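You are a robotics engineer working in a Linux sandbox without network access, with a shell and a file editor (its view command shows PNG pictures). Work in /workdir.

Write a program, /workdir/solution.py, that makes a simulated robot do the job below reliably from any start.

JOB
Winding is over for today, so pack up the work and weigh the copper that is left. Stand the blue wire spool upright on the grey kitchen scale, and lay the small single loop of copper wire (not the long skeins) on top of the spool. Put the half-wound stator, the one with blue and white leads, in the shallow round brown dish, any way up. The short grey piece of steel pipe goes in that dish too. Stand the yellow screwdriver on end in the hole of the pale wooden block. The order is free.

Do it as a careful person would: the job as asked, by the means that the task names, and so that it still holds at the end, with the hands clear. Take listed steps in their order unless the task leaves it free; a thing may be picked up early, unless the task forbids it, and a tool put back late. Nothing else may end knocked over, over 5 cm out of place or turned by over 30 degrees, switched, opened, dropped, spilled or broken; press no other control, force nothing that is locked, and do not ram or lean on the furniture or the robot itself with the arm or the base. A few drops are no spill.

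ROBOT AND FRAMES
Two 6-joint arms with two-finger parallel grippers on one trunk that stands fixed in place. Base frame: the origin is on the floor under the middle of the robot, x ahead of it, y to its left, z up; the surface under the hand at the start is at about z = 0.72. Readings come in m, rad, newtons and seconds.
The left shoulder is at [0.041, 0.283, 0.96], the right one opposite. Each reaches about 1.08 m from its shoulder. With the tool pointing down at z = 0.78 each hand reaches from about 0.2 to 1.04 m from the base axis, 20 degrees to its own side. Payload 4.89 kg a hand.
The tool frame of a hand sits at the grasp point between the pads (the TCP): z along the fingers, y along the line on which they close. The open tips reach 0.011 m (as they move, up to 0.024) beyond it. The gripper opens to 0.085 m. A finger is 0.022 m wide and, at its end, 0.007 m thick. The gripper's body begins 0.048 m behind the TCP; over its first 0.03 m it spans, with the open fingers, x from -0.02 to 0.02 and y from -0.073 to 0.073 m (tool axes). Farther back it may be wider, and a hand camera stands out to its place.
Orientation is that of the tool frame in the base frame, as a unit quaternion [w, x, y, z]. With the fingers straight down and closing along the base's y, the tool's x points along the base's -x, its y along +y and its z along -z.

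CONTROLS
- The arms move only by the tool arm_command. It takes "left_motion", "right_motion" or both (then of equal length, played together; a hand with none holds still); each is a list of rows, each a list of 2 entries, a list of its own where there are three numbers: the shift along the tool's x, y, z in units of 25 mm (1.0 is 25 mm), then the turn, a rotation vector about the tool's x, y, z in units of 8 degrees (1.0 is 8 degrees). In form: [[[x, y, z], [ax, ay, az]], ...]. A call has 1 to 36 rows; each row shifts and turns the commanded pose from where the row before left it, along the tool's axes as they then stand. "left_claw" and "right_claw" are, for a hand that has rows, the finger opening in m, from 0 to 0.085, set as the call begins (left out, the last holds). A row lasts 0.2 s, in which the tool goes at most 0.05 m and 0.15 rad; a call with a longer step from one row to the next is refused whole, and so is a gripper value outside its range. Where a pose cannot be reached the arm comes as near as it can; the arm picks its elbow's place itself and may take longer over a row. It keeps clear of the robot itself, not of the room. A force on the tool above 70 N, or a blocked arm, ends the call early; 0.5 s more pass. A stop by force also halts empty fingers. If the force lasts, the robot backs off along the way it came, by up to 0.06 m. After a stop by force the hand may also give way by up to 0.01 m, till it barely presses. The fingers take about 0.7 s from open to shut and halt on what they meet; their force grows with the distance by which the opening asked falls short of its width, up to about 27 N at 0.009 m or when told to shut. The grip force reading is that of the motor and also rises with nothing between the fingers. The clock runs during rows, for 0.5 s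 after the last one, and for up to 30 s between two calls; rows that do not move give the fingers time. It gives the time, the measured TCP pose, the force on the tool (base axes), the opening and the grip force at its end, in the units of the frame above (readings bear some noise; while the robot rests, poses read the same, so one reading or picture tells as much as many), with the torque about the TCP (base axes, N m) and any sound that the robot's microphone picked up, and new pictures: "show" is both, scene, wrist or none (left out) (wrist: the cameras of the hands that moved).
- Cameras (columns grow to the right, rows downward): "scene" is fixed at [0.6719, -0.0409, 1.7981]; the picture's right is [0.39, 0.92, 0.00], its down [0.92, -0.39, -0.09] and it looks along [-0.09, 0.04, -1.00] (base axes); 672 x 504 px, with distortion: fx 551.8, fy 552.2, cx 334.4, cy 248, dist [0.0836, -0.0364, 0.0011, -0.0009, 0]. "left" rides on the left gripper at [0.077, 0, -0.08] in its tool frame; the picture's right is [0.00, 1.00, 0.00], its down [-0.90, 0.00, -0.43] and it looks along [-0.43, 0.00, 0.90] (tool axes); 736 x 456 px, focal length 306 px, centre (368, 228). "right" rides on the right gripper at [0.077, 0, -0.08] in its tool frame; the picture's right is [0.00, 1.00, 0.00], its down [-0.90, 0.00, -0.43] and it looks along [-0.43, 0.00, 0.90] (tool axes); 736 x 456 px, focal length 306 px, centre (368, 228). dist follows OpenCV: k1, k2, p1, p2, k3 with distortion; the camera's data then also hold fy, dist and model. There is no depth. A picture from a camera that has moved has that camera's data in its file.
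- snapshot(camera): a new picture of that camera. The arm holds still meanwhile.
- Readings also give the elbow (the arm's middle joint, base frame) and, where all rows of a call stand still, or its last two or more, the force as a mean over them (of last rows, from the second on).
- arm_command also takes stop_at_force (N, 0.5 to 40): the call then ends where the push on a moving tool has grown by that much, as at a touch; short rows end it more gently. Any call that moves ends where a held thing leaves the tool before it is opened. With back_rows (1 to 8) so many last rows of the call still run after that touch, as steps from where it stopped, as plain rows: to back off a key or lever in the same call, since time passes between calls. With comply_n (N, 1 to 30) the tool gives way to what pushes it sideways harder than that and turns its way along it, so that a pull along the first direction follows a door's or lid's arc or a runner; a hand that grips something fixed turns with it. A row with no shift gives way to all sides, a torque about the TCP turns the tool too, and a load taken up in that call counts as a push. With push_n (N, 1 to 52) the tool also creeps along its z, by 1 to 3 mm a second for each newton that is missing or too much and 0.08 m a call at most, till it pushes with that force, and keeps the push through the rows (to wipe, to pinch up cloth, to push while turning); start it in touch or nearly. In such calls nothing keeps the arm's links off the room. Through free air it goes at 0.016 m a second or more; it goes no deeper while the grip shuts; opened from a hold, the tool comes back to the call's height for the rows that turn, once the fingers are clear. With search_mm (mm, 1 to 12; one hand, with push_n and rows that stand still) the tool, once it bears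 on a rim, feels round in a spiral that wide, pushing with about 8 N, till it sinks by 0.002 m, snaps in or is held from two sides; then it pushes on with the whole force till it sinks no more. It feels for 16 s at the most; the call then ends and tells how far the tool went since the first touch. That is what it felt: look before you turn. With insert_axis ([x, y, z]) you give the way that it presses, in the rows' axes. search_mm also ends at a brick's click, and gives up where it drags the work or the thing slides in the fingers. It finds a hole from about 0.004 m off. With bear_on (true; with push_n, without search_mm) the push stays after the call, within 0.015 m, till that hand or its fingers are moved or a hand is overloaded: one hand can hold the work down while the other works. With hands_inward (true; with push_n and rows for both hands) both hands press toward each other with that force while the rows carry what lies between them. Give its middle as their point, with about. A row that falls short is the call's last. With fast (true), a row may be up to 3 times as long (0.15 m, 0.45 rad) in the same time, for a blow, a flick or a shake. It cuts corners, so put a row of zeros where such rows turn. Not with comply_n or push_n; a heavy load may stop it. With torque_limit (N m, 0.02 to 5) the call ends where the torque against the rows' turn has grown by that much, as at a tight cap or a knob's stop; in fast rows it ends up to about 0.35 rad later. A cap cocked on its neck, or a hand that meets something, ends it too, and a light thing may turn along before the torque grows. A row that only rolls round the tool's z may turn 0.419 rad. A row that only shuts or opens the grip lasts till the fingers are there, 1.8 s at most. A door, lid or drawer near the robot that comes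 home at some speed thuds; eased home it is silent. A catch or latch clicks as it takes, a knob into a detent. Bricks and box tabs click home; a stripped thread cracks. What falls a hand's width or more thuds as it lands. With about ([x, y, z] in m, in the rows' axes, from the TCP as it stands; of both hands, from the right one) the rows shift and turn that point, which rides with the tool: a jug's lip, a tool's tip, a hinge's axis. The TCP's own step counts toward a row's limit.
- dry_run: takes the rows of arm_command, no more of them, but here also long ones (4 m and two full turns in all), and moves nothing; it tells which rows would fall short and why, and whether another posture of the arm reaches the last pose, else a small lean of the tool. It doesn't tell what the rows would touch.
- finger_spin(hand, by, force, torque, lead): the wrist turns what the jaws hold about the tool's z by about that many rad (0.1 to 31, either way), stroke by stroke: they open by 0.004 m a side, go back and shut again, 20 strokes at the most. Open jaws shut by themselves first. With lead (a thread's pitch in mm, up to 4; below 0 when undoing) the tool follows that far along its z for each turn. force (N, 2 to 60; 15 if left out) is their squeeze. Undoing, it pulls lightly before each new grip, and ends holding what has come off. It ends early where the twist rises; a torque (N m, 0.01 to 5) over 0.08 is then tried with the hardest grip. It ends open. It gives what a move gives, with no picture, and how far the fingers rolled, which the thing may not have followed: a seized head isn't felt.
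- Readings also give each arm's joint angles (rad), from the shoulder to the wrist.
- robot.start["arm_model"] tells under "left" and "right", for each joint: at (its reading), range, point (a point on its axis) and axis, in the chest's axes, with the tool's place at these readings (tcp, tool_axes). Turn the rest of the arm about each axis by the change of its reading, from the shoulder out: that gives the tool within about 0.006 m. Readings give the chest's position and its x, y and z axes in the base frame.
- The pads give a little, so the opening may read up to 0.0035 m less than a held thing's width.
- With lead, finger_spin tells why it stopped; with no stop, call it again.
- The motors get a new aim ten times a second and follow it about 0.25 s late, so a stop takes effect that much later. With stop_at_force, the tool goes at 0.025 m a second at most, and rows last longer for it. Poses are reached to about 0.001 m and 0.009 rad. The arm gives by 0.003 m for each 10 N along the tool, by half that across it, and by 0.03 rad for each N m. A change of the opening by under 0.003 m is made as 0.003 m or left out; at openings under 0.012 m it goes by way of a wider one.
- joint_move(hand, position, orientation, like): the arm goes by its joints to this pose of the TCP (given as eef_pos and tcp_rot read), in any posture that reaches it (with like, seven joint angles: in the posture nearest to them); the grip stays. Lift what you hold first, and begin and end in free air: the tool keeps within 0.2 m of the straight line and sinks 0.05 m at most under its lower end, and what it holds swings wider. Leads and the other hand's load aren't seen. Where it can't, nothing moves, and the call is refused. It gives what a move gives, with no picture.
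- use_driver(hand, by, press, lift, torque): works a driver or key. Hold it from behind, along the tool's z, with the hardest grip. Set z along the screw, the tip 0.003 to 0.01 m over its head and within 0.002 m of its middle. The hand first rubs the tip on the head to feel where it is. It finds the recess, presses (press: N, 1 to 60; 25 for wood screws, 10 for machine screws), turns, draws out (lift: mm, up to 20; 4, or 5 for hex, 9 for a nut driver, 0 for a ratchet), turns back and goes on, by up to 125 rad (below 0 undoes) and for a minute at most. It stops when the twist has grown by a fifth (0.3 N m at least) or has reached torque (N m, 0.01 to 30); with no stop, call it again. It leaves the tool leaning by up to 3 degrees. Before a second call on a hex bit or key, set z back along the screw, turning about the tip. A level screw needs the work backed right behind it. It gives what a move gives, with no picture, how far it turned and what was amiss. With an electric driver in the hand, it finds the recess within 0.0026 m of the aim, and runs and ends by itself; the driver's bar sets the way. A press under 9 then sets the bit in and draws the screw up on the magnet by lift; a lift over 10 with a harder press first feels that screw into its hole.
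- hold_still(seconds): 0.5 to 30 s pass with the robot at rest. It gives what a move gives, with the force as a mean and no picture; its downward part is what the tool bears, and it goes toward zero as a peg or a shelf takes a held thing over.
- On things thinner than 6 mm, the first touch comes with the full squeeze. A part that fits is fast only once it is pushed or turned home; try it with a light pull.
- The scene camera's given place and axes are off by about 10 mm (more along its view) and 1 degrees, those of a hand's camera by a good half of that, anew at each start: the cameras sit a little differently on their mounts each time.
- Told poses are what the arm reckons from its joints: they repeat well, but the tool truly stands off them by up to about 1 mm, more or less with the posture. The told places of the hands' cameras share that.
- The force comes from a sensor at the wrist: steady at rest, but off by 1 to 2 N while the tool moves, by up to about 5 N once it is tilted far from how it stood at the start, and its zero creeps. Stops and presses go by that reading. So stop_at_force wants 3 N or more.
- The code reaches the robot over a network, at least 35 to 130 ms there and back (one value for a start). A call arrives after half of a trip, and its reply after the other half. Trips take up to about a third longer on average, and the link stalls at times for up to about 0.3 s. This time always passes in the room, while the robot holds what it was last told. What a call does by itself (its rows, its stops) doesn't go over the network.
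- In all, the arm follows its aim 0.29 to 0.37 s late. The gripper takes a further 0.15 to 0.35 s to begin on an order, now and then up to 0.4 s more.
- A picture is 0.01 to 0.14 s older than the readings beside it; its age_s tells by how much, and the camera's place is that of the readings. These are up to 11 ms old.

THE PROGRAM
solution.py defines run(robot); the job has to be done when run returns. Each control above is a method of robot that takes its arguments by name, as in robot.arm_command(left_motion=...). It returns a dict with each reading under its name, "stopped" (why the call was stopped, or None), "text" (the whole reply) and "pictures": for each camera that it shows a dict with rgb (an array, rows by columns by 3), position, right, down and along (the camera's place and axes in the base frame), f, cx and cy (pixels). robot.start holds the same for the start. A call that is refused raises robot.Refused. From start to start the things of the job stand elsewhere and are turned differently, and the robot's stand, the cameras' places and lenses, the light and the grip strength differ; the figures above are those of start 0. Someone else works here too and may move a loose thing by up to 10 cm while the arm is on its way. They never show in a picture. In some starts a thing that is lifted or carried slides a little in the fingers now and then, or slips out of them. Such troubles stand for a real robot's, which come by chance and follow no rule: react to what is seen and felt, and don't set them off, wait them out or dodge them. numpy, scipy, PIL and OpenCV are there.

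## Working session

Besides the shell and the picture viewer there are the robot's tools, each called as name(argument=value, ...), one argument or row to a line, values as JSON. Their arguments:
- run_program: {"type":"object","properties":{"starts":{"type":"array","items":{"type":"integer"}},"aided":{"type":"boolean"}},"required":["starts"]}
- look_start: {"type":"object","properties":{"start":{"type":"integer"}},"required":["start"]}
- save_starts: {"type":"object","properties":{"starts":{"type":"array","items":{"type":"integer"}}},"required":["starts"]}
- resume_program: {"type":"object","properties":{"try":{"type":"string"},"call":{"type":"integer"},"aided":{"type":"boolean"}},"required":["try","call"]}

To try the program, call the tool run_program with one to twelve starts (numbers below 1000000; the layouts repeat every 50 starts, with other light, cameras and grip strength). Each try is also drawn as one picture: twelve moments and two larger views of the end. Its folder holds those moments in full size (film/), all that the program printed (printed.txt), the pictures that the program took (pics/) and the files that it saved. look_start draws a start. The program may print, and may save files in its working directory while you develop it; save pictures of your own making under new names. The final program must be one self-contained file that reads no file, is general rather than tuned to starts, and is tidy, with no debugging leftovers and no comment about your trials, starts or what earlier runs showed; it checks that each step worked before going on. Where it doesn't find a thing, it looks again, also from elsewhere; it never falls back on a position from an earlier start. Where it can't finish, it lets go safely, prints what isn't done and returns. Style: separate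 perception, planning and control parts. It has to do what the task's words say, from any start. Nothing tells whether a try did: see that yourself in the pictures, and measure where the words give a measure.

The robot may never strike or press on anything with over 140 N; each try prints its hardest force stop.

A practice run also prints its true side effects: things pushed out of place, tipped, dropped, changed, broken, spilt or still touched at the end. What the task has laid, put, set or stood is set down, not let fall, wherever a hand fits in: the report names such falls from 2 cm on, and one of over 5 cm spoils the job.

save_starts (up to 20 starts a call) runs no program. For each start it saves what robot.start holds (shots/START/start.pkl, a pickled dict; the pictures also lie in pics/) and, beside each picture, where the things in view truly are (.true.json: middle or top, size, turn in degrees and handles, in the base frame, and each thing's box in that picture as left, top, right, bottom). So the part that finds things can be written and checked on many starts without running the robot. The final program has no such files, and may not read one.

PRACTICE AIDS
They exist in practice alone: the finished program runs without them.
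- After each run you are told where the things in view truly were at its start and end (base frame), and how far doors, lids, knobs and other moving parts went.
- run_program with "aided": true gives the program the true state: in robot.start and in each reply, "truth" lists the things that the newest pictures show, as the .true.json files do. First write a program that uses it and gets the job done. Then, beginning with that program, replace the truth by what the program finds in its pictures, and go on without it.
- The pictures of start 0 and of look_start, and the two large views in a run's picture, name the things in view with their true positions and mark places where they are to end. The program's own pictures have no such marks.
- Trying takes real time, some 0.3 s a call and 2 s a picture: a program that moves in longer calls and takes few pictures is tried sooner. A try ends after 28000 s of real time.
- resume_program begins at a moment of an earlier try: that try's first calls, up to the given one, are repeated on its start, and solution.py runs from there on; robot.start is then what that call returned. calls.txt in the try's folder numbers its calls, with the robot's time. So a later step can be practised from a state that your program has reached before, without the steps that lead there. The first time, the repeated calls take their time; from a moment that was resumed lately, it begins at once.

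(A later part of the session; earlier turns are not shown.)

run_program(
  starts=[103,106,109,111,114,121,123,124,125,126,127,128],
  aided=true,
)

```text
start 103: the program ran to its end; ended at 1031 s after 433 calls; force stops 0; side effects: none; picture: runs/027_start103/film.png
truly, at the start (base frame, m): pipe drift middle [0.892, -0.119, 0.729], turned -9.0 degrees; ceiling fan cover middle [0.397, -0.045, 0.74], turned -175.0 degrees; blue wire spool middle [0.941, 0.254, 0.766], turned -86.0 degrees; kitchen scale pan top [0.48, 0.218, 0.738], turned 0.0 degrees; small copper coil middle [0.764, 0.066, 0.723]; half-wound stator middle [0.87, 0.032, 0.778], turned -91.0 degrees; taped screwdriver middle [0.756, -0.068, 0.729], turned 21.0 degrees; pale winding stand bore top [0.5, -0.23, 0.744], turned -90.0 degrees; kitchen scale middle [0.48, 0.2, 0.729], turned 0.0 degrees; kitchen scale tare button middle [0.535, 0.114, 0.739], slid to -0.0 (shut 0.0, open 0.002); pale winding stand middle [0.5, -0.23, 0.742], turned -90.0 degrees; pliers handle middle [0.806, -0.121, 0.73], turned to -0.0 degrees (shut 0.0, open 32.0); pliers middle [0.825, -0.136, 0.73], turned 38.0 degrees; stator lead middle [0.877, 0.037, 0.825]; thin copper skein middle [0.885, -0.224, 0.728]; thick copper skein middle [0.884, -0.206, 0.724]
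truly, at the end (base frame, m): pipe drift middle [0.45, -0.044, 0.732], turned 3.0 degrees; ceiling fan cover middle [0.397, -0.045, 0.74], turned -175.0 degrees; blue wire spool middle [0.482, 0.218, 0.782], turned -82.0 degrees; small copper coil middle [0.487, 0.218, 0.828]; half-wound stator middle [0.385, -0.047, 0.784], turned -91.0 degrees; taped screwdriver middle [0.463, -0.231, 0.818], turned 3.0 degrees; pale winding stand bore top [0.5, -0.23, 0.744], turned -90.0 degrees; pale winding stand middle [0.5, -0.23, 0.742], turned -90.0 degrees; kitchen scale middle [0.48, 0.2, 0.729], turned 0.0 degrees
truly, parts that move: kitchen scale tare button slides from 0 (shut) to 2 (open) mm: -0 at the start, -0 to -0 on the way, -0 at the end; pliers handle turns from 0 (shut) to 32 (open) degrees: -0 at the start, -0 to -0 on the way, -0 at the end; stator bearing turns from 0 (shut) to 360 (open) degrees: 0 at the start, 0 to 0 on the way, -0 at the end; vice screw turns from 0 (shut) to 5040 (open) degrees: 0.1 at the start, 0.1 to 0.1 on the way, 0.1 at the end; vice tommy bar slides from 0 (shut) to 132 (open) mm: -0 at the start, -0 to -0 on the way, -0 at the end
EV [('stat', 'drop', 0.21), ('spoo', 'target', [21.0, 26.0]), ('spoo', 'drop', 0.74), ('loop', 'thing', [41.0, -82.0]), ('loop', 'drop', 0.37)]
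table 0.7214
dish 0.77(-1,0) pipe 0.64(0,-0) in:0.63 R w15.9 in:0.65 dz-1 pipe 0.61(-1,1) => True t167
dish 0.77(-1,0) stator 0.71(-0,1,1) in:0.63 L w12.8 [drop at [811.   9. 884.]] Setback with the stator: it slipped out of the fingers.
dish 0.77(-1,0) stator 0.70(-1,1,1) in:0.56 L w13.2 in:0.69 dz-0 stator 0.55(-5,0,-0) => True t327
scale 0.79(-1,-1) spool 0.74(-1,1) [moved target] in:0.74 L w53.2 [drop at [618. 287. 850.]] [still held] Setback with the spool: its way was barred.
scale 0.78(-1,0) spool 0.74(-1,1) in:0.74 L w53.2 in:0.62 dz6 spool 0.71(-2,1) => True t607
spool 0.72(-2,0) loop 0.64(1,0) [moved thing] in:0.12 Setback with the loop: it is no longer where it was seen.
spool 0.72(-2,0) loop 0.65(2,0) loop 0.63(1,0) in:0.67 L w32.8 [drop at [732.  82. 869.]] Setback with the loop: it slipped out of the fingers.
spool 0.72(-2,0) loop 0.44(-1,1) in:0.47 L w33.2 Setback with the loop: it slipped out of the fingers.
spool 0.72(-2,0) loop NONE loop 0.40(1,1) in:0.45 L w33.2 in:0.51 dz-2 spool 0.57(-2,0) red1406 => True t886
block 0.77(-1,1) screwdriver 0.85(-3,-1,-0) in:0.79 R w18.4 held 0.49(-0,-0,-1) dz-1 stand 0.61 28 => True t982
stator 0.54(-5,-2,-0) => True t996
spool 0.57(-2,0) => True t1018
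spool 0.57(-2,0) red1401 => True t1028
The job is done.

start 106: the program ran to its end; ended at 800 s after 329 calls; force stops 0; side effects: none; picture: runs/027_start106/film.png
truly, at the start (base frame, m): pipe drift middle [0.792, -0.119, 0.729], turned -9.0 degrees; ceiling fan cover middle [0.329, -0.055, 0.74], turned 0.0 degrees; blue wire spool middle [0.841, 0.254, 0.766], turned -86.0 degrees; kitchen scale pan top [0.38, 0.218, 0.738], turned 0.0 degrees; small copper coil middle [0.664, 0.066, 0.723]; half-wound stator middle [0.77, 0.032, 0.778], turned -91.0 degrees; taped screwdriver middle [0.656, -0.068, 0.729], turned 21.0 degrees; stator lead middle [0.781, 0.064, 0.81]; stator lead middle [0.787, 0.069, 0.808]; stator lead middle [0.777, 0.037, 0.825]; pliers middle [0.725, -0.136, 0.73], turned 38.0 degrees; thin copper skein middle [0.785, -0.224, 0.728]; pliers handle middle [0.706, -0.121, 0.73], turned to -0.0 degrees (shut 0.0, open 32.0); thick copper skein middle [0.784, -0.206, 0.724]; thick copper skein middle [0.802, -0.231, 0.725]; pin punch middle [0.792, -0.194, 0.725], turned -105.0 degrees
truly, at the end (base frame, m): pipe drift middle [0.378, -0.056, 0.732], turned 0.0 degrees; ceiling fan cover middle [0.329, -0.055, 0.74], turned 0.0 degrees; blue wire spool middle [0.381, 0.22, 0.782], turned -85.0 degrees; small copper coil middle [0.385, 0.219, 0.828]; half-wound stator middle [0.316, -0.053, 0.784], turned -94.0 degrees; taped screwdriver middle [0.363, -0.228, 0.818], turned -3.0 degrees; pale winding stand bore top [0.4, -0.23, 0.744], turned -90.0 degrees; pale winding stand middle [0.4, -0.23, 0.742], turned -90.0 degrees; kitchen scale middle [0.38, 0.2, 0.729], turned 0.0 degrees; long screwdriver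 middle [0.72, -0.675, 0.73], turned -90.0 degrees; fully wound stator middle [0.6, -0.82, 0.808], turned -90.0 degrees
truly, parts that move: pliers handle turns from 0 (shut) to 32 (open) degrees: -0 at the start, -0 to -0 on the way, -0 at the end; kitchen scale tare button slides from 0 (shut) to 2 (open) mm: -0 at the start, -0 to -0 on the way, -0 at the end; stator bearing turns from 0 (shut) to 360 (open) degrees: 0 at the start, 0 to 0 on the way, -0 at the end; vice screw turns from 0 (shut) to 5040 (open) degrees: 0.1 at the start, 0.1 to 0.1 on the way, 0.1 at the end; vice tommy bar slides from 0 (shut) to 132 (open) mm: -0 at the start, -0 to -0 on the way, -0 at the end
EV [('stat', 'thing', [52.0, -11.0]), ('spoo', 'thing', [-91.0, -34.0]), ('loop', 'drop', 0.97)]
table 0.7215
dish 0.74(-2,-1) pipe 0.51(8,-2) in:0.48 R w16.0 in:0.70 dz-6 pipe 0.62(-2,0) => True t171
dish 0.75(-2,0) stator 0.69(0,1,0) [moved thing] in:0.19 Setback with the stator: it is no longer where it was seen.
dish 0.74(-0,-1) stator 0.65(-0,1,1) stator 0.69(-0,1,1) in:0.54 L w12.7 in:0.70 dz-0 stator 0.59(-1,-1,2) => True t318
scale 0.79(0,-1) spool 0.72(-1,1) [moved thing] in:0.13 Setback with the spool: it is no longer where it was seen.
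scale 0.79(0,-1) spool 0.72(-1,0) spool 0.73(-1,0) in:0.74 L w53.5 in:0.59 dz-1 spool 0.70(-1,1) => True t502
spool 0.70(-1,-0) loop 0.63(1,-1) in:0.66 L w32.5 [drop at [412. 201. 869.]] Setback with the loop: it slipped out of the fingers.
spool 0.59(-1,1) loop 0.42(-1,-1) in:0.44 L w32.5 in:0.49 dz-2 spool 0.55(-1,-0) red1378 => True t651
block 0.78(-0,-0) screwdriver 0.85(-3,-2,0) in:0.79 R w18.5 held 0.49(0,-0,-3) dz-4 stand 0.59 28 => True t746
stator 0.60(-1,-0,2) => True t760
spool 0.54(-1,-0) => True t786
spool 0.55(-1,-0) red1385 => True t797
The job is done.

start 109: the program ran to its end; ended at 834 s after 329 calls; force stops 0; side effects: none; picture: runs/027_start109/film.png
truly, at the start (base frame, m): pipe drift middle [0.842, -0.119, 0.729], turned -9.0 degrees; ceiling fan cover middle [0.4, -0.02, 0.74], turned -90.0 degrees; blue wire spool middle [0.729, 0.201, 0.765], turned -11.0 degrees; kitchen scale pan top [0.43, 0.218, 0.738], turned 0.0 degrees; small copper coil middle [0.714, 0.066, 0.723]; half-wound stator middle [0.82, 0.032, 0.778], turned -91.0 degrees; taped screwdriver middle [0.706, -0.068, 0.729], turned 21.0 degrees; pale winding stand bore top [0.45, -0.23, 0.744], turned -90.0 degrees; kitchen scale tare button middle [0.485, 0.114, 0.739], slid to -0.0 (shut 0.0, open 0.002); kitchen scale middle [0.43, 0.2, 0.729], turned 0.0 degrees; stator lead middle [0.831, 0.064, 0.81]; stator lead middle [0.827, 0.037, 0.825]; stator lead middle [0.837, 0.069, 0.808]; pliers middle [0.775, -0.136, 0.73], turned 38.0 degrees; pale winding stand middle [0.45, -0.23, 0.742], turned -90.0 degrees; pliers handle middle [0.756, -0.121, 0.73], turned to -0.0 degrees (shut 0.0, open 32.0)
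truly, at the end (base frame, m): pipe drift middle [0.452, -0.018, 0.732], turned 0.0 degrees; ceiling fan cover middle [0.4, -0.02, 0.74], turned -90.0 degrees; blue wire spool middle [0.429, 0.223, 0.782], turned -11.0 degrees; small copper coil middle [0.429, 0.224, 0.827]; half-wound stator middle [0.396, -0.037, 0.782], turned -100.0 degrees; taped screwdriver middle [0.413, -0.227, 0.818], turned -5.0 degrees; pale winding stand bore top [0.45, -0.23, 0.744], turned -90.0 degrees; pale winding stand middle [0.45, -0.23, 0.742], turned -90.0 degrees; kitchen scale middle [0.43, 0.2, 0.729], turned 0.0 degrees; tape drawer middle [0.41, -0.444, 0.586], slid to 0.0 (shut 0.0, open 0.32); long screwdriver middle [0.77, -0.675, 0.73], turned -90.0 degrees
truly, parts that move: kitchen scale tare button slides from 0 (shut) to 2 (open) mm: -0 at the start, -0 to -0 on the way, -0 at the end; pliers handle turns from 0 (shut) to 32 (open) degrees: -0 at the start, -0 to -0 on the way, -0 at the end; tool drawer slides from 0 (shut) to 320 (open) mm: 0 at the start, 0 to 0 on the way, 0 at the end; tape drawer slides from 0 (shut) to 320 (open) mm: 0 at the start, 0 to 0 on the way, 0 at the end; stator bearing turns from 0 (shut) to 360 (open) degrees: 0 at the start, 0 to 0 on the way, 0 at the end
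EV [('spoo', 'target', [-57.0, 59.0]), ('spoo', 'drop', 0.38), ('loop', 'target', [-11.0, 79.0]), ('scre', 'thing', [-79.0, 12.0])]
table 0.7205
dish 0.74(1,-0) pipe 0.52(0,0) in:0.62 R w16.0 in:0.66 dz1 pipe 0.61(-1,0) => True t176
dish 0.73(1,-0) stator 0.66(-0,1,-1) in:0.53 L w12.9 in:0.67 dz1 stator 0.65(-0,0,-0) => True t268
scale 0.79(-1,-1) spool 0.73(-1,-0) [moved target] in:0.73 L w53.6 [drop at [602. 266. 850.]] Setback with the spool: it slipped out of the fingers.
scale 0.77(-0,-0) scale 0.79(-0,-0) spool 0.73(-0,0) in:0.73 L w53.6 in:0.60 dz-1 spool 0.69(-1,0) => True t500
spool 0.68(-1,-1) loop 0.62(1,-1) [moved target] in:0.69 L w33.4 in:0.26 spool 0.72(-2,-0) spool 0.73(-1,-0) in:0.49 dz-1 spool 0.55(-0,-0) red1475 => True t633
block 0.77(-1,1) screwdriver 0.84(-3,-1,-1) [moved thing] in:0.08 Setback with the screwdriver: it is no longer where it was seen.
block 0.77(-1,1) screwdriver 0.84(-2,-0,-2) screwdriver 0.85(-3,-1,-1) in:0.79 R w18.2 held 0.49(0,1,-3) dz-2 stand 0.59 28 => True t786
stator 0.64(-1,0,2) => True t799
spool 0.55(-0,-0) => True t820
spool 0.54(-1,-0) red1449 => True t831
The job is done.

start 111: the program ran to its end; ended at 728 s after 275 calls; force stops 0; side effects: none; picture: runs/027_start111/film.png
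truly, at the start (base frame, m): pipe drift middle [0.842, -0.069, 0.729], turned -9.0 degrees; ceiling fan cover middle [0.368, -0.008, 0.74], turned -89.0 degrees; blue wire spool middle [0.891, 0.304, 0.766], turned -86.0 degrees; kitchen scale pan top [0.43, 0.268, 0.738], turned 0.0 degrees; small copper coil middle [0.714, 0.116, 0.723]; half-wound stator middle [0.82, 0.082, 0.778], turned -91.0 degrees; taped screwdriver middle [0.706, -0.018, 0.729], turned 21.0 degrees; pale winding stand bore top [0.45, -0.18, 0.744], turned -90.0 degrees; pliers middle [0.775, -0.086, 0.73], turned 38.0 degrees; pliers handle middle [0.756, -0.071, 0.73], turned to -0.0 degrees (shut 0.0, open 32.0); pale winding stand middle [0.45, -0.18, 0.742], turned -90.0 degrees; thin copper skein middle [0.835, -0.174, 0.728]; thick copper skein middle [0.834, -0.156, 0.724]; thick copper skein middle [0.852, -0.181, 0.725]; pin punch middle [0.842, -0.144, 0.725], turned -105.0 degrees; thin copper skein middle [0.872, -0.182, 0.725]
truly, at the end (base frame, m): pipe drift middle [0.42, -0.008, 0.732], turned 1.0 degrees; ceiling fan cover middle [0.368, -0.008, 0.74], turned -89.0 degrees; blue wire spool middle [0.431, 0.272, 0.782], turned -86.0 degrees; small copper coil middle [0.43, 0.273, 0.827]; half-wound stator middle [0.355, -0.005, 0.784], turned -93.0 degrees; taped screwdriver middle [0.413, -0.178, 0.818], turned -5.0 degrees; pale winding stand bore top [0.45, -0.18, 0.744], turned -90.0 degrees; kitchen scale middle [0.43, 0.25, 0.729], turned 0.0 degrees; pale winding stand middle [0.45, -0.18, 0.742], turned -90.0 degrees; kitchen scale tare button middle [0.485, 0.164, 0.739], slid to -0.0 (shut 0.0, open 0.002); paint brush middle [0.515, -0.77, 0.728],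 turned -84.0 degrees; fully wound stator middle [0.65, -0.77, 0.808], turned -90.0 degrees; long screwdriver middle [0.77, -0.625, 0.73], turned -90.0 degrees; tape drawer middle [0.41, -0.394, 0.586], slid to 0.0 (shut 0.0, open 0.32)
truly, parts that move: pliers handle turns from 0 (shut) to 32 (open) degrees: -0 at the start, -0 to -0 on the way, -0 at the end; kitchen scale tare button slides from 0 (shut) to 2 (open) mm: -0 at the start, -0 to -0 on the way, -0 at the end; tape drawer slides from 0 (shut) to 320 (open) mm: 0 at the start, 0 to 0 on the way, 0 at the end; stator bearing turns from 0 (shut) to 360 (open) degrees: 0 at the start, 0 to 0 on the way, 0 at the end; tool drawer slides from 0 (shut) to 320 (open) mm: 0 at the start, 0 to 0 on the way, 0 at the end; vice screw turns from 0 (shut) to 5040 (open) degrees: 0.1 at the start, 0.1 to 0.1 on the way, 0.1 at the end; vice tommy bar slides from 0 (shut) to 132 (open) mm: -0 at the start, -0 to -0 on the way, -0 at the end; vice jaw slides from 0 (shut) to 70 (open) mm: 0 at the start, 0 to 0 on the way, 0 at the end
EV [('spoo', 'drop', 0.67), ('scre', 'drop', 0.43)]
table 0.7214
dish 0.74(-0,-1) pipe 0.55(-1,0) in:0.60 R w15.9 in:0.67 dz1 pipe 0.63(-1,1) => True t174
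dish 0.74(-0,-1) stator 0.71(-0,1,1) in:0.56 L w12.9 in:0.70 dz4 stator 0.61(-1,-0,2) => True t265
scale 0.79(-1,1) spool 0.73(-1,1) in:0.73 L w53.3 [drop at [579. 320. 849.]] [still held] in:0.60 dz-0 spool 0.70(-1,1) => True t409
spool 0.70(-2,1) loop 0.61(1,-0) in:0.64 L w32.6 in:0.50 dz-2 spool 0.53(-1,1) red1436 => True t500
block 0.79(-0,-0) screwdriver 0.83(-3,-1,-1) in:0.79 R w18.5 [drop at [ 575. -100.  929.]] Setback with the screwdriver: it slipped out of the fingers.
block 0.78(-0,-0) screwdriver 0.71(-1,-3,1) screwdriver 0.81(1,-2,-1) in:0.76 R w18.5 held 0.53(-1,-0,0) held 0.56(-1,0,-3) dz-3 stand 0.56 28 => True t685
stator 0.60(-1,-0,2) => True t693
spool 0.54(-1,1) => True t714
spool 0.53(-1,1) red1484 => True t725
The job is done.

start 114: the program ran to its end; ended at 822 s after 324 calls; force stops 0; side effects: none; picture: runs/027_start114/film.png
truly, at the start (base frame, m): pipe drift middle [0.792, -0.119, 0.729], turned -9.0 degrees; ceiling fan cover middle [0.35, -0.02, 0.74], turned -90.0 degrees; blue wire spool middle [0.633, 0.24, 0.765], turned -101.0 degrees; kitchen scale pan top [0.38, 0.218, 0.738], turned 0.0 degrees; small copper coil middle [0.664, 0.066, 0.723]; half-wound stator middle [0.77, 0.032, 0.778], turned -91.0 degrees; taped screwdriver middle [0.656, -0.068, 0.729], turned 21.0 degrees; pale winding stand bore top [0.4, -0.23, 0.744], turned -90.0 degrees; pale winding stand middle [0.4, -0.23, 0.742], turned -90.0 degrees; pliers handle middle [0.706, -0.121, 0.73], turned to -0.0 degrees (shut 0.0, open 32.0); pliers middle [0.725, -0.136, 0.73], turned 38.0 degrees; stator lead middle [0.781, 0.064, 0.81]; stator lead middle [0.787, 0.069, 0.808]; stator lead middle [0.777, 0.037, 0.825];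 thin copper skein middle [0.785, -0.224, 0.728]; thick copper skein middle [0.784, -0.206, 0.724]
truly, at the end (base frame, m): pipe drift middle [0.402, -0.02, 0.732], turned 0.0 degrees; ceiling fan cover middle [0.35, -0.02, 0.74], turned -90.0 degrees; blue wire spool middle [0.38, 0.223, 0.782], turned -101.0 degrees; kitchen scale pan top [0.38, 0.218, 0.738], turned 0.0 degrees; small copper coil middle [0.38, 0.224, 0.827]; half-wound stator middle [0.338, -0.019, 0.784], turned -94.0 degrees; taped screwdriver middle [0.363, -0.228, 0.818], turned -5.0 degrees; pale winding stand bore top [0.4, -0.23, 0.744], turned -90.0 degrees; pale winding stand middle [0.4, -0.23, 0.742], turned -90.0 degrees; kitchen scale middle [0.38, 0.2, 0.729], turned 0.0 degrees; long screwdriver middle [0.72, -0.675, 0.73], turned -90.0 degrees; fully wound stator middle [0.6, -0.82, 0.808], turned -90.0 degrees
truly, parts that move: pliers handle turns from 0 (shut) to 32 (open) degrees: -0 at the start, -0 to -0 on the way, -0 at the end; kitchen scale tare button slides from 0 (shut) to 2 (open) mm: -0 at the start, -0 to -0 on the way, -0 at the end; stator bearing turns from 0 (shut) to 360 (open) degrees: 0 at the start, 0 to 0 on the way, 0 at the end
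EV [('spoo', 'thing', [-11.0, 33.0]), ('loop', 'thing', [49.0, -0.0])]
table 0.7216
dish 0.70(-1,-0) pipe 0.52(-1,0) in:0.59 R w16.0 in:0.62 dz0 pipe 0.67(-1,1) => True t179
dish 0.70(0,-0) stator 0.62(-0,1,1) in:0.49 L w12.9 in:0.65 dz0 stator 0.59(-1,1,2) => True t268
scale 0.79(0,-1) spool 0.75(-1,1) [moved thing] in:0.30 Setback with the spool: it is no longer where it was seen.
scale 0.78(-2,-1) spool 0.74(-1,1) spool 0.75(-1,1) in:0.75 L w53.6 Setback with the spool: it is caught on something.
scale 0.79(0,-1) spool 0.74(-1,1) in:0.75 L w53.6 in:0.59 dz-0 spool 0.72(-1,0) => True t540
spool 0.72(-1,0) loop 0.64(0,-1) [moved thing] in:0.10 Setback with the loop: it is no longer where it was seen.
spool 0.73(-1,0) loop 0.64(1,-1) loop 0.63(1,-1) in:0.68 L w31.5 in:0.50 dz-3 spool 0.57(-1,0) red1488 => True t679
block 0.76(-1,1) screwdriver 0.83(-3,-0,-1) in:0.78 R w18.2 held 0.49(-1,1,-1) dz-2 stand 0.56 28 => True t779
stator 0.59(-0,1,3) => True t787
spool 0.58(-1,0) => True t807
spool 0.58(-1,0) red1502 => True t818
The job is done.

start 121: the program ran to its end; ended at 766 s after 298 calls; force stops 0; side effects: none; picture: runs/027_start121/film.png
truly, at the start (base frame, m): pipe drift middle [0.792, -0.119, 0.729], turned -9.0 degrees; ceiling fan cover middle [0.314, -0.048, 0.74], turned -176.0 degrees; blue wire spool middle [0.841, 0.254, 0.766], turned -86.0 degrees; kitchen scale pan top [0.38, 0.218, 0.738], turned 0.0 degrees; small copper coil middle [0.664, 0.066, 0.723]; half-wound stator middle [0.77, 0.032, 0.778], turned -91.0 degrees; taped screwdriver middle [0.656, -0.068, 0.729], turned 21.0 degrees; pale winding stand bore top [0.4, -0.23, 0.744], turned -90.0 degrees; pliers middle [0.725, -0.136, 0.73], turned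 38.0 degrees; pliers handle middle [0.706, -0.121, 0.73], turned to -0.0 degrees (shut 0.0, open 32.0); thin copper skein middle [0.785, -0.224, 0.728]; thick copper skein middle [0.784, -0.206, 0.724]; pin punch middle [0.792, -0.194, 0.725], turned -105.0 degrees; thick copper skein middle [0.802, -0.231, 0.725]; thin copper skein middle [0.822, -0.232, 0.725]; packing plate middle [0.831, -0.224, 0.723], turned -94.0 degrees
truly, at the end (base frame, m): pipe drift middle [0.353, -0.045, 0.732], turned -2.0 degrees; ceiling fan cover middle [0.304, -0.047, 0.74], turned -177.0 degrees; blue wire spool middle [0.38, 0.221, 0.782], turned -83.0 degrees; small copper coil middle [0.38, 0.221, 0.827]; half-wound stator middle [0.296, -0.048, 0.784], turned -21.0 degrees; taped screwdriver middle [0.363, -0.227, 0.818], turned -5.0 degrees; pale winding stand bore top [0.4, -0.23, 0.744], turned -90.0 degrees; pale winding stand middle [0.4, -0.23, 0.742], turned -90.0 degrees; kitchen scale middle [0.38, 0.2, 0.729], turned 0.0 degrees; long screwdriver middle [0.72, -0.675, 0.73], turned -90.0 degrees; fully wound stator middle [0.6, -0.82, 0.808], turned -90.0 degrees
truly, parts that move: pliers handle turns from 0 (shut) to 32 (open) degrees: -0 at the start, -0 to -0 on the way, 0 at the end; kitchen scale tare button slides from 0 (shut) to 2 (open) mm: -0 at the start, -0 to -0 on the way, -0 at the end; stator bearing turns from 0 (shut) to 360 (open) degrees: 0 at the start, 0 to 0 on the way, 0 at the end; vice screw turns from 0 (shut) to 5040 (open) degrees: 0.1 at the start, 0.1 to 0.1 on the way, 0.1 at the end; vice tommy bar slides from 0 (shut) to 132 (open) mm: -0 at the start, -0 to -0 on the way, -0 at the end
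EV [('stat', 'drop', 0.8), ('spoo', 'thing', [3.0, -72.0]), ('spoo', 'target', [-6.0, -43.0])]
table 0.7214
dish 0.70(-1,-1) pipe 0.48(-1,-1) in:0.58 R w15.9 in:0.65 dz-0 pipe 0.60(-1,0) => True t170
dish 0.71(-1,-1) stator 0.69(-0,1,0) in:0.58 L w12.7 [drop at [413. -32. 882.]] Setback with the stator: it slipped out of the fingers.
dish 0.63(-2,-1) stator 0.63(-1,-1,1) stator 0.63(-1,-1,1) in:0.51 R w12.7 in:0.66 dz-1 stator 0.55(-1,-1,3) => True t345
scale 0.78(-2,-1) spool 0.75(-1,0) [moved thing] [moved target] in:0.18 Setback with the spool: it is no longer where it was seen.
scale 0.78(-1,-0) scale 0.78(-1,-0) spool 0.75(-2,0) in:0.73 L w53.2 in:0.60 dz0 spool 0.72(-1,-0) => True t533
spool 0.72(-1,-0) loop 0.61(0,-1) in:0.66 L w32.4 in:0.53 dz-2 spool 0.55(-1,-0) red1529 => True t621
block 0.77(-1,-0) screwdriver 0.83(-3,-1,0) in:0.79 R w18.4 held 0.59(-2,0,1) held 0.60(-2,0,-0) dz-1 stand 0.54 28 => True t718
stator 0.55(-2,-2,2) => True t732
spool 0.55(-1,-0) => True t752
spool 0.55(-1,-0) red1501 => True t763
The job is done.

start 123: the program ran to its end; ended at 1000 s after 400 calls; force stops 0; side effects: none; picture: runs/027_start123/film.png
truly, at the start (base frame, m): pipe drift middle [0.792, -0.119, 0.729], turned -9.0 degrees; ceiling fan cover middle [0.324, -0.038, 0.74], turned 92.0 degrees; blue wire spool middle [0.841, 0.254, 0.766], turned -86.0 degrees; kitchen scale pan top [0.38, 0.218, 0.738], turned 0.0 degrees; small copper coil middle [0.664, 0.066, 0.723]; half-wound stator middle [0.77, 0.032, 0.778], turned -91.0 degrees; taped screwdriver middle [0.656, -0.068, 0.729], turned 21.0 degrees; pale winding stand bore top [0.4, -0.23, 0.744], turned -90.0 degrees; pliers middle [0.725, -0.136, 0.73], turned 38.0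 degrees; pliers handle middle [0.706, -0.121, 0.73], turned to -0.0 degrees (shut 0.0, open 32.0); thin copper skein middle [0.785, -0.224, 0.728]; thick copper skein middle [0.784, -0.206, 0.724]; thick copper skein middle [0.802, -0.231, 0.725]; pin punch middle [0.792, -0.194, 0.725], turned -105.0 degrees; thin copper skein middle [0.822, -0.232, 0.725]; stator lead middle [0.781, 0.064, 0.81]
truly, at the end (base frame, m): pipe drift middle [0.373, -0.039, 0.732], turned 0.0 degrees; ceiling fan cover middle [0.324, -0.038, 0.74], turned 92.0 degrees; blue wire spool middle [0.381, 0.219, 0.782], turned -86.0 degrees; small copper coil middle [0.639, 0.094, 0.725]; half-wound stator middle [0.31, -0.037, 0.784], turned -93.0 degrees; taped screwdriver middle [0.363, -0.227, 0.818], turned -5.0 degrees; pale winding stand bore top [0.4, -0.23, 0.744], turned -90.0 degrees; pale winding stand middle [0.4, -0.23, 0.742], turned -90.0 degrees; long screwdriver middle [0.72, -0.675, 0.73], turned -90.0 degrees; kitchen scale middle [0.38, 0.2, 0.729], turned 0.0 degrees; fully wound stator middle [0.6, -0.82, 0.808], turned -90.0 degrees
truly, parts that move: pliers handle turns from 0 (shut) to 32 (open) degrees: -0 at the start, -0 to -0 on the way, 0 at the end; kitchen scale tare button slides from 0 (shut) to 2 (open) mm: -0 at the start, -0 to -0 on the way, -0 at the end; stator bearing turns from 0 (shut) to 360 (open) degrees: 0 at the start, 0 to 0 on the way, -0 at the end; vice screw turns from 0 (shut) to 5040 (open) degrees: 0.1 at the start, 0.1 to 0.1 on the way, 0.1 at the end; vice tommy bar slides from 0 (shut) to 132 (open) mm: -0 at the start, -0 to -0 on the way, -0 at the end
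EV [('pipe', 'thing', [-83.0, -29.0]), ('spoo', 'drop', 0.65)]
table 0.7221
dish 0.72(-1,-1) pipe 0.49(-0,-1) [moved thing] in:0.09 Setback with the pipe: it is no longer where it was seen.
dish 0.72(-1,-1) pipe 0.53(2,-1) pipe 0.46(8,-2) in:0.46 R w16.0 in:0.62 dz-6 pipe 0.64(-0,-0) => True t223
dish 0.72(-1,-1) stator 0.69(0,1,2) in:0.59 L w12.7 in:0.67 dz-0 stator 0.57(-1,-0,2) => True t318
scale 0.78(0,-1) spool 0.74(-1,1) in:0.74 L w53.2 [drop at [566. 272. 852.]] [still held] in:0.59 dz-1 spool 0.72(-1,1) => True t462
spool 0.71(-1,-0) loop 0.60(1,-1) in:0.64 L w32.5 Setback with the loop: it slipped out of the fingers.
spool 0.72(-1,1) loop NONE loop 0.39(0,0) in:0.43 L w33.3 Setback with the loop: it slipped out of the fingers.
spool 0.72(-1,1) loop NONE loop NONE Looking over the bench for the loop.
loop NONE loop NONE loop NONE Looking over the bench for the loop.
loop NONE loop NONE loop NONE Setback with the loop: the loop was not found.
=> False t863
block 0.76(-0,-1) screwdriver 0.82(-3,-2,2) in:0.78 R w18.5 held 0.55(-1,-0,2) dz1 stand 0.51 28 => True t961
stator 0.59(-0,-0,2) => True t976
spool 0.72(-1,1) => True t997
Not done: the wire loop on the spool.

start 124: the program ran to its end; ended at 1312 s after 658 calls; force stops 0; side effects: screwdriver amber was dropped, not set down; picture: runs/027_start124/film.png
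truly, at the start (base frame, m): pipe drift middle [0.792, -0.119, 0.729], turned -9.0 degrees; ceiling fan cover middle [0.288, -0.047, 0.74], turned -171.0 degrees; blue wire spool middle [0.841, 0.254, 0.766], turned -86.0 degrees; kitchen scale pan top [0.38, 0.218, 0.738], turned 0.0 degrees; small copper coil middle [0.664, 0.066, 0.723]; half-wound stator middle [0.77, 0.032, 0.778], turned -91.0 degrees; taped screwdriver middle [0.656, -0.068, 0.729], turned 21.0 degrees; pale winding stand bore top [0.4, -0.23, 0.744], turned -90.0 degrees; pliers middle [0.725, -0.136, 0.73], turned 38.0 degrees; thin copper skein middle [0.785, -0.224, 0.728]; pliers handle middle [0.706, -0.121, 0.73], turned to -0.0 degrees (shut 0.0, open 32.0); thick copper skein middle [0.784, -0.206, 0.724]; thick copper skein middle [0.802, -0.231, 0.725]; pin punch middle [0.792, -0.194, 0.725], turned -105.0 degrees; thin copper skein middle [0.822, -0.232, 0.725]; stator lead middle [0.781, 0.064, 0.81]
truly, at the end (base frame, m): pipe drift middle [0.34, -0.047, 0.732], turned 2.0 degrees; ceiling fan cover middle [0.288, -0.047, 0.74], turned -171.0 degrees; blue wire spool middle [0.381, 0.221, 0.782], turned -86.0 degrees; small copper coil middle [0.536, 0.125, 0.724]; half-wound stator middle [0.276, -0.047, 0.784], turned -91.0 degrees; taped screwdriver middle [0.292, -0.267, 0.753], turned 8.0 degrees; pale winding stand bore top [0.4, -0.23, 0.744], turned -90.0 degrees; pale winding stand middle [0.4, -0.23, 0.742], turned -90.0 degrees; kitchen scale middle [0.38, 0.2, 0.729], turned 0.0 degrees; long screwdriver middle [0.72, -0.675, 0.73], turned -90.0 degrees; fully wound stator middle [0.6, -0.82, 0.808], turned -90.0 degrees
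truly, parts that move: pliers handle turns from 0 (shut) to 32 (open) degrees: -0 at the start, -0 to -0 on the way, 0 at the end; kitchen scale tare button slides from 0 (shut) to 2 (open) mm: -0 at the start, -0 to -0 on the way, -0 at the end; stator bearing turns from 0 (shut) to 360 (open) degrees: 0 at the start, 0 to 0 on the way, -0 at the end; vice screw turns from 0 (shut) to 5040 (open) degrees: 0.1 at the start, 0.1 to 0.1 on the way, 0.1 at the end; vice tommy bar slides from 0 (shut) to 132 (open) mm: -0 at the start, -0 to -0 on the way, -0 at the end
EV [('stat', 'thing', [55.0, -5.0]), ('stat', 'drop', 0.43), ('spoo', 'drop', 0.27), ('loop', 'drop', 0.63), ('scre', 'drop', 0.97)]
table 0.7213
dish 0.76(-1,-1) pipe 0.55(-0,-1) in:0.63 R w16.1 in:0.66 dz1 pipe 0.64(-1,-0) => True t174
dish 0.75(0,-1) stator 0.70(-1,0,0) [moved thing] in:0.19 Setback with the stator: it is no longer where it was seen.
dish 0.76(-1,-1) stator 0.66(-1,1,1) stator 0.70(-0,1,1) in:0.59 L w12.9 [drop at [604.  -3. 883.]] Setback with the stator: it slipped out of the fingers.
dish 0.75(-1,-1) stator 0.68(-1,0,0) in:0.59 L w12.9 in:0.66 dz7 stator 0.60(-1,-1,3) => True t389
scale 0.76(0,-1) spool 0.73(-1,0) in:0.74 L w53.2 [drop at [716. 282. 850.]] [still held] in:0.59 dz-1 spool 0.71(-1,0) => True t535
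spool 0.72(-0,-1) loop 0.59(1,-1) in:0.64 L w30.8 [drop at [538. 135. 869.]] Setback with the loop: it slipped out of the fingers.
spool 0.72(-0,-1) loop NONE loop NONE Looking over the bench for the loop.
loop NONE loop NONE loop NONE Looking over the bench for the loop.
loop NONE loop NONE loop NONE Setback with the loop: the loop was not found.
=> False t845
block 0.76(-0,-1) screwdriver 0.86(-3,-2,-0) in:0.79 R w17.8 [drop at [ 418. -232.  930.]] Setback with the screwdriver: it slipped out of the fingers.
block 0.75(-0,-1) screwdriver 0.78(-6,-1,-1) screwdriver 0.80(-3,-1,-1) Setback with the screwdriver: no hand reaches it.
block 0.75(-0,-1) screwdriver 0.81(-3,-1,-2) Setback with the screwdriver: no hand reaches it.
block 0.75(-0,-1) screwdriver 0.81(-3,-1,-2) Setback with the screwdriver: no hand reaches it.
block 0.75(-0,-1) screwdriver 0.81(-3,-1,-2) Setback with the screwdriver: no hand reaches it.
block 0.75(-0,-1) screwdriver 0.80(-3,-1,-2) Setback with the screwdriver: no hand reaches it.
block 0.75(-0,-1) screwdriver 0.81(-3,-1,-2) Setback with the screwdriver: no hand reaches it.
block 0.75(-0,-1) screwdriver 0.80(-3,-1,-1) Setback with the screwdriver: no hand reaches it.
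=> False t1186
stator NONE Looking over the bench for the stator.
stator 0.60(-1,-1,0) => True t1287
spool 0.72(-1,0) => True t1308
Not done: the wire loop on the spool, the screwdriver in the block.

start 125: the program ran to its end; ended at 1222 s after 509 calls; force stops 0; side effects: none; picture: runs/027_start125/film.png
truly, at the start (base frame, m): pipe drift middle [0.842, -0.169, 0.729], turned -9.0 degrees; ceiling fan cover middle [0.4, -0.07, 0.74], turned -90.0 degrees; blue wire spool middle [0.755, 0.176, 0.765], turned -90.0 degrees; kitchen scale pan top [0.43, 0.168, 0.738], turned 0.0 degrees; small copper coil middle [0.714, 0.016, 0.723]; half-wound stator middle [0.82, -0.018, 0.778], turned -91.0 degrees; taped screwdriver middle [0.706, -0.118, 0.729], turned 21.0 degrees; pale winding stand bore top [0.45, -0.28, 0.744], turned -90.0 degrees; pliers middle [0.775, -0.186, 0.73], turned 38.0 degrees; pliers handle middle [0.756, -0.171, 0.73], turned to -0.0 degrees (shut 0.0, open 32.0); thin copper skein middle [0.835, -0.274, 0.728]; thick copper skein middle [0.834, -0.256, 0.724]; pin punch middle [0.842, -0.244, 0.725], turned -105.0 degrees; stator lead middle [0.827, -0.013, 0.825]; thick copper skein middle [0.852, -0.281, 0.725]; thin copper skein middle [0.872, -0.282, 0.725]
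truly, at the end (base frame, m): pipe drift middle [0.452, -0.07, 0.732], turned 0.0 degrees; ceiling fan cover middle [0.4, -0.07, 0.74], turned -90.0 degrees; blue wire spool middle [0.431, 0.172, 0.782], turned -90.0 degrees; small copper coil middle [0.571, 0.124, 0.724]; half-wound stator middle [0.389, -0.07, 0.784], turned -93.0 degrees; taped screwdriver middle [0.414, -0.281, 0.819], turned 1.0 degrees; pale winding stand bore top [0.45, -0.28, 0.744], turned -90.0 degrees; pale winding stand middle [0.45, -0.28, 0.742], turned -90.0 degrees; kitchen scale middle [0.43, 0.15, 0.729], turned 0.0 degrees; stator lead middle [0.381, -0.08, 0.831]
truly, parts that move: pliers handle turns from 0 (shut) to 32 (open) degrees: -0 at the start, -0 to -0 on the way, -0 at the end; kitchen scale tare button slides from 0 (shut) to 2 (open) mm: -0 at the start, -0 to -0 on the way, -0 at the end; stator bearing turns from 0 (shut) to 360 (open) degrees: 0 at the start, 0 to 0 on the way, -0 at the end
EV [('stat', 'thing', [48.0, 27.0]), ('loop', 'drop', 0.72), ('scre', 'drop', 0.94)]
table 0.7216
dish 0.74(-1,-1) pipe 0.49(-1,-1) in:0.64 R w16.0 in:0.68 dz0 pipe 0.63(-0,1) => True t177
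dish 0.75(-1,-1) stator 0.68(-0,1,1) [moved thing] in:0.15 Setback with the stator: it is no longer where it was seen.
dish 0.74(-1,-1) stator 0.63(-0,1,1) stator 0.68(0,1,1) in:0.56 L w12.9 in:0.72 dz-0 stator 0.62(-2,0,3) => True t337
scale 0.79(-1,0) spool 0.74(-0,0) in:0.76 L w53.6 in:0.57 dz-1 spool 0.72(-1,1) => True t470
spool 0.71(-1,1) loop 0.66(2,1) in:0.68 L w32.3 [drop at [556. 104. 870.]] Setback with the loop: it slipped out of the fingers.
spool 0.72(-1,1) loop 0.48(-0,-0) in:0.51 L w33.1 Setback with the loop: it slipped out of the fingers.
spool 0.72(-1,1) loop 0.47(-1,0) in:0.50 L w33.1 Setback with the loop: it slipped out of the fingers.
spool 0.72(-1,1) loop 0.47(1,1) in:0.51 L w33.1 Setback with the loop: it slipped out of the fingers.
spool 0.72(-1,1) loop 0.48(-0,0) in:0.51 L w33.1 Setback with the loop: it slipped out of the fingers.
spool 0.72(-1,1) loop 0.46(-2,1) in:0.51 L w31.5 Setback with the loop: it slipped out of the fingers.
spool 0.73(-1,1) loop 0.44(-1,1) in:0.50 L w33.1 Setback with the loop: it slipped out of the fingers.
spool 0.72(-1,1) loop 0.41(-2,1) in:0.47 L w33.1 Setback with the loop: it slipped out of the fingers.
=> False t982
block 0.77(-0,0) screwdriver 0.86(-4,-1,1) in:0.77 R w18.2 [drop at [ 467. -279.  930.]] Setback with the screwdriver: it slipped out of the fingers.
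block 0.78(-0,0) screwdriver 0.75(-4,-2,-6) screwdriver 0.75(-4,-4,-0) in:0.76 R w22.4 held 0.50(-0,-1,0) held 0.67(-0,-1,-2) held 0.67(-0,-1,-1) dz-2 stand 0.63 27 => True t1184
stator 0.60(-2,-0,3) => True t1198
spool 0.73(-1,1) => True t1218
Not done: the wire loop on the spool.

start 126: the program ran to its end; ended at 729 s after 269 calls; force stops 0; side effects: none; picture: runs/027_start126/film.png
truly, at the start (base frame, m): pipe drift middle [0.842, -0.069, 0.729], turned -9.0 degrees; ceiling fan cover middle [0.352, 0.008, 0.74], turned 93.0 degrees; blue wire spool middle [0.891, 0.304, 0.766], turned -86.0 degrees; kitchen scale pan top [0.43, 0.268, 0.738], turned 0.0 degrees; small copper coil middle [0.714, 0.116, 0.723]; half-wound stator middle [0.82, 0.082, 0.778], turned -91.0 degrees; taped screwdriver middle [0.706, -0.018, 0.729], turned 21.0 degrees; pale winding stand bore top [0.45, -0.18, 0.744], turned -90.0 degrees; pale winding stand middle [0.45, -0.18, 0.742], turned -90.0 degrees; stator lead middle [0.831, 0.114, 0.81]; stator lead middle [0.837, 0.119, 0.808]; stator lead middle [0.827, 0.087, 0.825]; kitchen scale middle [0.43, 0.25, 0.729], turned 0.0 degrees; kitchen scale tare button middle [0.485, 0.164, 0.739], slid to -0.0 (shut 0.0, open 0.002); stator bearing middle [0.908, 0.184, 0.773], turned to 0.0 degrees (shut 0.0, open 360.0); lined stator middle [0.909, 0.183, 0.776], turned -81.0 degrees
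truly, at the end (base frame, m): pipe drift middle [0.396, -0.003, 0.732], turned -53.0 degrees; ceiling fan cover middle [0.359, 0.017, 0.74], turned 87.0 degrees; blue wire spool middle [0.429, 0.269, 0.782], turned -85.0 degrees; small copper coil middle [0.43, 0.269, 0.827]; half-wound stator middle [0.342, 0.011, 0.784], turned -96.0 degrees; taped screwdriver middle [0.413, -0.178, 0.818], turned -4.0 degrees; pale winding stand bore top [0.45, -0.18, 0.744], turned -90.0 degrees; kitchen scale middle [0.43, 0.25, 0.729], turned 0.0 degrees; pale winding stand middle [0.45, -0.18, 0.742], turned -90.0 degrees; kitchen scale tare button middle [0.485, 0.164, 0.739], slid to -0.0 (shut 0.0, open 0.002); paint brush middle [0.515, -0.77, 0.728], turned -84.0 degrees; long screwdriver middle [0.77, -0.625, 0.73], turned -90.0 degrees; fully wound stator middle [0.65, -0.77, 0.808], turned -90.0 degrees
truly, parts that move: kitchen scale tare button slides from 0 (shut) to 2 (open) mm: -0 at the start, -0 to -0 on the way, -0 at the end; stator bearing turns from 0 (shut) to 360 (open) degrees: 0 at the start, 0 to 0 on the way, -0 at the end; pliers handle turns from 0 (shut) to 32 (open) degrees: -0 at the start, -0 to -0 on the way, -0 at the end; vice screw turns from 0 (shut) to 5040 (open) degrees: 0.1 at the start, 0.1 to 0.1 on the way, 0.1 at the end; vice tommy bar slides from 0 (shut) to 132 (open) mm: -0 at the start, -0 to -0 on the way, -0 at the end; vice jaw slides from 0 (shut) to 70 (open) mm: 0 at the start, 0 to 0 on the way, 0 at the end
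EV [('stat', 'drop', 0.89)]
table 0.7215
dish 0.75(1,-1) pipe 0.55(1,0) in:0.59 R w15.8 in:0.68 dz3 pipe 0.66(1,-0) => True t181
dish 0.75(1,-1) stator 0.71(0,1,1) in:0.57 L w13.0 [drop at [418.  18. 884.]] Setback with the stator: it slipped out of the fingers.
dish 0.74(1,-0) stator 0.62(-0,-0,2) stator 0.62(-0,-0,2) in:0.52 L w13.0 in:0.49 dz2 stator 0.60(0,0,1) => True t354
scale 0.78(1,1) spool 0.76(-0,1) in:0.74 L w53.3 in:0.60 dz-1 spool 0.73(0,1) => True t490
spool 0.74(0,1) loop 0.62(2,-0) in:0.69 L w33.1 in:0.50 dz-2 spool 0.59(0,1) red1320 => True t581
block 0.77(1,-0) screwdriver 0.85(-2,-1,0) in:0.79 R w18.4 held 0.49(1,-1,-1) dz-1 stand 0.59 28 => True t688
stator 0.62(0,0,1) => True t696
spool 0.59(0,-0) => True t715
spool 0.58(0,-0) red1305 => True t726
The job is done.

start 127: the program ran to its end; ended at 829 s after 343 calls; force stops 0; side effects: none; picture: runs/027_start127/film.png
truly, at the start (base frame, m): pipe drift middle [0.842, -0.119, 0.729], turned -9.0 degrees; ceiling fan cover middle [0.363, -0.034, 0.74], turned -178.0 degrees; blue wire spool middle [0.702, 0.219, 0.765], turned -157.0 degrees; kitchen scale pan top [0.43, 0.218, 0.738], turned 0.0 degrees; small copper coil middle [0.714, 0.066, 0.723]; half-wound stator middle [0.82, 0.032, 0.778], turned -91.0 degrees; taped screwdriver middle [0.706, -0.068, 0.729], turned 21.0 degrees; pale winding stand bore top [0.45, -0.23, 0.744], turned -90.0 degrees; pale winding stand middle [0.45, -0.23, 0.742], turned -90.0 degrees; kitchen scale tare button middle [0.485, 0.114, 0.739], slid to -0.0 (shut 0.0, open 0.002); stator lead middle [0.827, 0.037, 0.825]; stator lead middle [0.831, 0.064, 0.81]; stator lead middle [0.837, 0.069, 0.808]; kitchen scale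 middle [0.43, 0.2, 0.729], turned 0.0 degrees; pliers handle middle [0.756, -0.121, 0.73], turned to -0.0 degrees (shut 0.0, open 32.0); pliers middle [0.775, -0.136, 0.73], turned 38.0 degrees
truly, at the end (base frame, m): pipe drift middle [0.417, -0.034, 0.732], turned 2.0 degrees; ceiling fan cover middle [0.363, -0.034, 0.74], turned -178.0 degrees; blue wire spool middle [0.43, 0.223, 0.782], turned -158.0 degrees; small copper coil middle [0.528, 0.158, 0.733]; half-wound stator middle [0.352, -0.032, 0.784], turned -91.0 degrees; taped screwdriver middle [0.413, -0.228, 0.818], turned -4.0 degrees; pale winding stand bore top [0.45, -0.23, 0.744], turned -90.0 degrees; pale winding stand middle [0.45, -0.23, 0.742], turned -90.0 degrees; kitchen scale middle [0.43, 0.2, 0.729], turned 0.0 degrees; tape drawer middle [0.41, -0.444, 0.586], slid to 0.0 (shut 0.0, open 0.32); long screwdriver middle [0.77, -0.675, 0.73], turned -90.0 degrees
truly, parts that move: kitchen scale tare button slides from 0 (shut) to 2 (open) mm: -0 at the start, -0 to -0 on the way, -0 at the end; pliers handle turns from 0 (shut) to 32 (open) degrees: -0 at the start, -0 to -0 on the way, 0 at the end; tool drawer slides from 0 (shut) to 320 (open) mm: 0 at the start, 0 to 0 on the way, 0 at the end; tape drawer slides from 0 (shut) to 320 (open) mm: 0 at the start, 0 to 0 on the way, 0 at the end; stator bearing turns from 0 (shut) to 360 (open) degrees: 0 at the start, 0 to 0 on the way, -0 at the end
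EV [('loop', 'drop', 0.85)]
table 0.7225
dish 0.75(0,-1) pipe 0.57(0,-1) in:0.63 R w16.0 in:0.65 dz-1 pipe 0.61(-1,-0) => True t170
dish 0.75(0,-1) stator 0.62(0,0,2) in:0.55 L w12.8 in:0.63 dz-0 stator 0.63(-0,1,2) => True t264
scale 0.76(-1,-1) spool 0.71(-1,-0) in:0.72 L w54.1 in:0.59 dz-1 spool 0.68(-1,0) => True t387
spool 0.68(-1,0) loop 0.50(2,-2) in:0.50 L w32.0 [drop at [493. 189. 871.]] Setback with the loop: it slipped out of the fingers.
spool 0.68(-2,0) loop NONE loop NONE Looking over the bench for the loop.
loop NONE loop NONE loop NONE Looking over the bench for the loop.
loop NONE loop NONE loop NONE Setback with the loop: the loop was not found.
=> False t697
block 0.77(1,-0) screwdriver 0.85(-2,-1,-1) in:0.79 R w18.2 held 0.49(-1,0,-0) dz-2 stand 0.55 28 => True t791
stator 0.63(-0,1,2) => True t804
spool 0.67(-2,0) => True t826
Not done: the wire loop on the spool.

start 128: the program ran to its end; ended at 1167 s after 457 calls; force stops 0; side effects: none; picture: runs/027_start128/film.png
truly, at the start (base frame, m): pipe drift middle [0.792, -0.119, 0.729], turned -9.0 degrees; ceiling fan cover middle [0.313, -0.044, 0.74], turned -97.0 degrees; blue wire spool middle [0.841, 0.254, 0.766], turned -86.0 degrees; kitchen scale pan top [0.38, 0.218, 0.738], turned 0.0 degrees; small copper coil middle [0.664, 0.066, 0.723]; half-wound stator middle [0.77, 0.032, 0.778], turned -91.0 degrees; taped screwdriver middle [0.656, -0.068, 0.729], turned 21.0 degrees; pale winding stand bore top [0.4, -0.23, 0.744], turned -90.0 degrees; pale winding stand middle [0.4, -0.23, 0.742], turned -90.0 degrees; pliers handle middle [0.706, -0.121, 0.73], turned to -0.0 degrees (shut 0.0, open 32.0); pliers middle [0.725, -0.136, 0.73], turned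 38.0 degrees; kitchen scale middle [0.38, 0.2, 0.729], turned 0.0 degrees; stator lead middle [0.781, 0.064, 0.81]; stator lead middle [0.787, 0.069, 0.808]; kitchen scale tare button middle [0.435, 0.114, 0.739], slid to -0.0 (shut 0.0, open 0.002); thin copper skein middle [0.785, -0.224, 0.728]
truly, at the end (base frame, m): pipe drift middle [0.365, -0.042, 0.732], turned 1.0 degrees; ceiling fan cover middle [0.313, -0.044, 0.74], turned -97.0 degrees; blue wire spool middle [0.38, 0.22, 0.782], turned -84.0 degrees; small copper coil middle [0.45, 0.14, 0.741]; half-wound stator middle [0.299, -0.044, 0.784], turned -93.0 degrees; taped screwdriver middle [0.363, -0.228, 0.818], turned -5.0 degrees; pale winding stand bore top [0.4, -0.23, 0.744], turned -90.0 degrees; pale winding stand middle [0.4, -0.23, 0.742], turned -90.0 degrees; kitchen scale middle [0.38, 0.2, 0.729], turned 0.0 degrees; long screwdriver middle [0.72, -0.675, 0.73], turned -90.0 degrees; fully wound stator middle [0.6, -0.82, 0.808], turned -90.0 degrees
truly, parts that move: pliers handle turns from 0 (shut) to 32 (open) degrees: -0 at the start, -0 to -0 on the way, -0 at the end; kitchen scale tare button slides from 0 (shut) to 2 (open) mm: -0 at the start, -0 to -0 on the way, -0 at the end; stator bearing turns from 0 (shut) to 360 (open) degrees: 0 at the start, 0 to 0 on the way, 0 at the end; vice screw turns from 0 (shut) to 5040 (open) degrees: 0.1 at the start, 0.1 to 0.1 on the way, 0.1 at the end; vice tommy bar slides from 0 (shut) to 132 (open) mm: -0 at the start, -0 to -0 on the way, -0 at the end
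EV [('stat', 'drop', 0.63), ('loop', 'target', [-2.0, -51.0]), ('loop', 'drop', 0.9), ('scre', 'thing', [-38.0, -90.0])]
table 0.7221
dish 0.74(-0,1) pipe 0.53(1,-0) in:0.64 R w16.1 in:0.65 dz-1 pipe 0.70(-1,0) => True t174
dish 0.74(-0,1) stator 0.68(1,1,1) in:0.56 L w12.8 [drop at [489. -20. 884.]] Setback with the stator: it slipped out of the fingers.
dish 0.74(-0,-1) stator 0.64(0,0,1) in:0.56 R w12.8 Setback with the stator: its way was barred.
dish 0.73(-0,1) stator 0.62(-0,0,2) in:0.55 R w12.8 in:0.62 dz1 stator NONE stator NONE Looking over the bench for the stator.
stator 0.57(-0,-0,2) => True t515
scale 0.76(0,-1) spool 0.72(-1,1) in:0.74 L w53.2 in:0.59 dz-1 spool 0.71(-1,0) => True t654
spool 0.71(-1,0) loop 0.53(1,-0) [moved target] in:0.59 L w30.4 [drop at [447. 143. 870.]] Setback with the loop: it slipped out of the fingers.
spool 0.71(-1,-0) spool 0.71(-1,-0) loop NONE loop NONE Looking over the bench for the loop.
loop NONE loop NONE loop NONE Looking over the bench for the loop.
loop NONE loop NONE loop NONE Setback with the loop: the loop was not found.
=> False t976
block 0.77(-0,-0) screwdriver 0.86(-3,-1,1) [moved thing] in:0.10 Setback with the screwdriver: it is no longer where it was seen.
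block 0.77(-0,-0) screwdriver 0.86(-1,-0,0) screwdriver 0.86(-3,-1,1) in:0.78 R w18.5 held 0.47(0,0,-1) dz-2 stand 0.52 28 => True t1128
stator 0.57(0,-0,2) => True t1143
spool 0.70(-1,-0) => True t1164
Not done: the wire loop on the spool.
```

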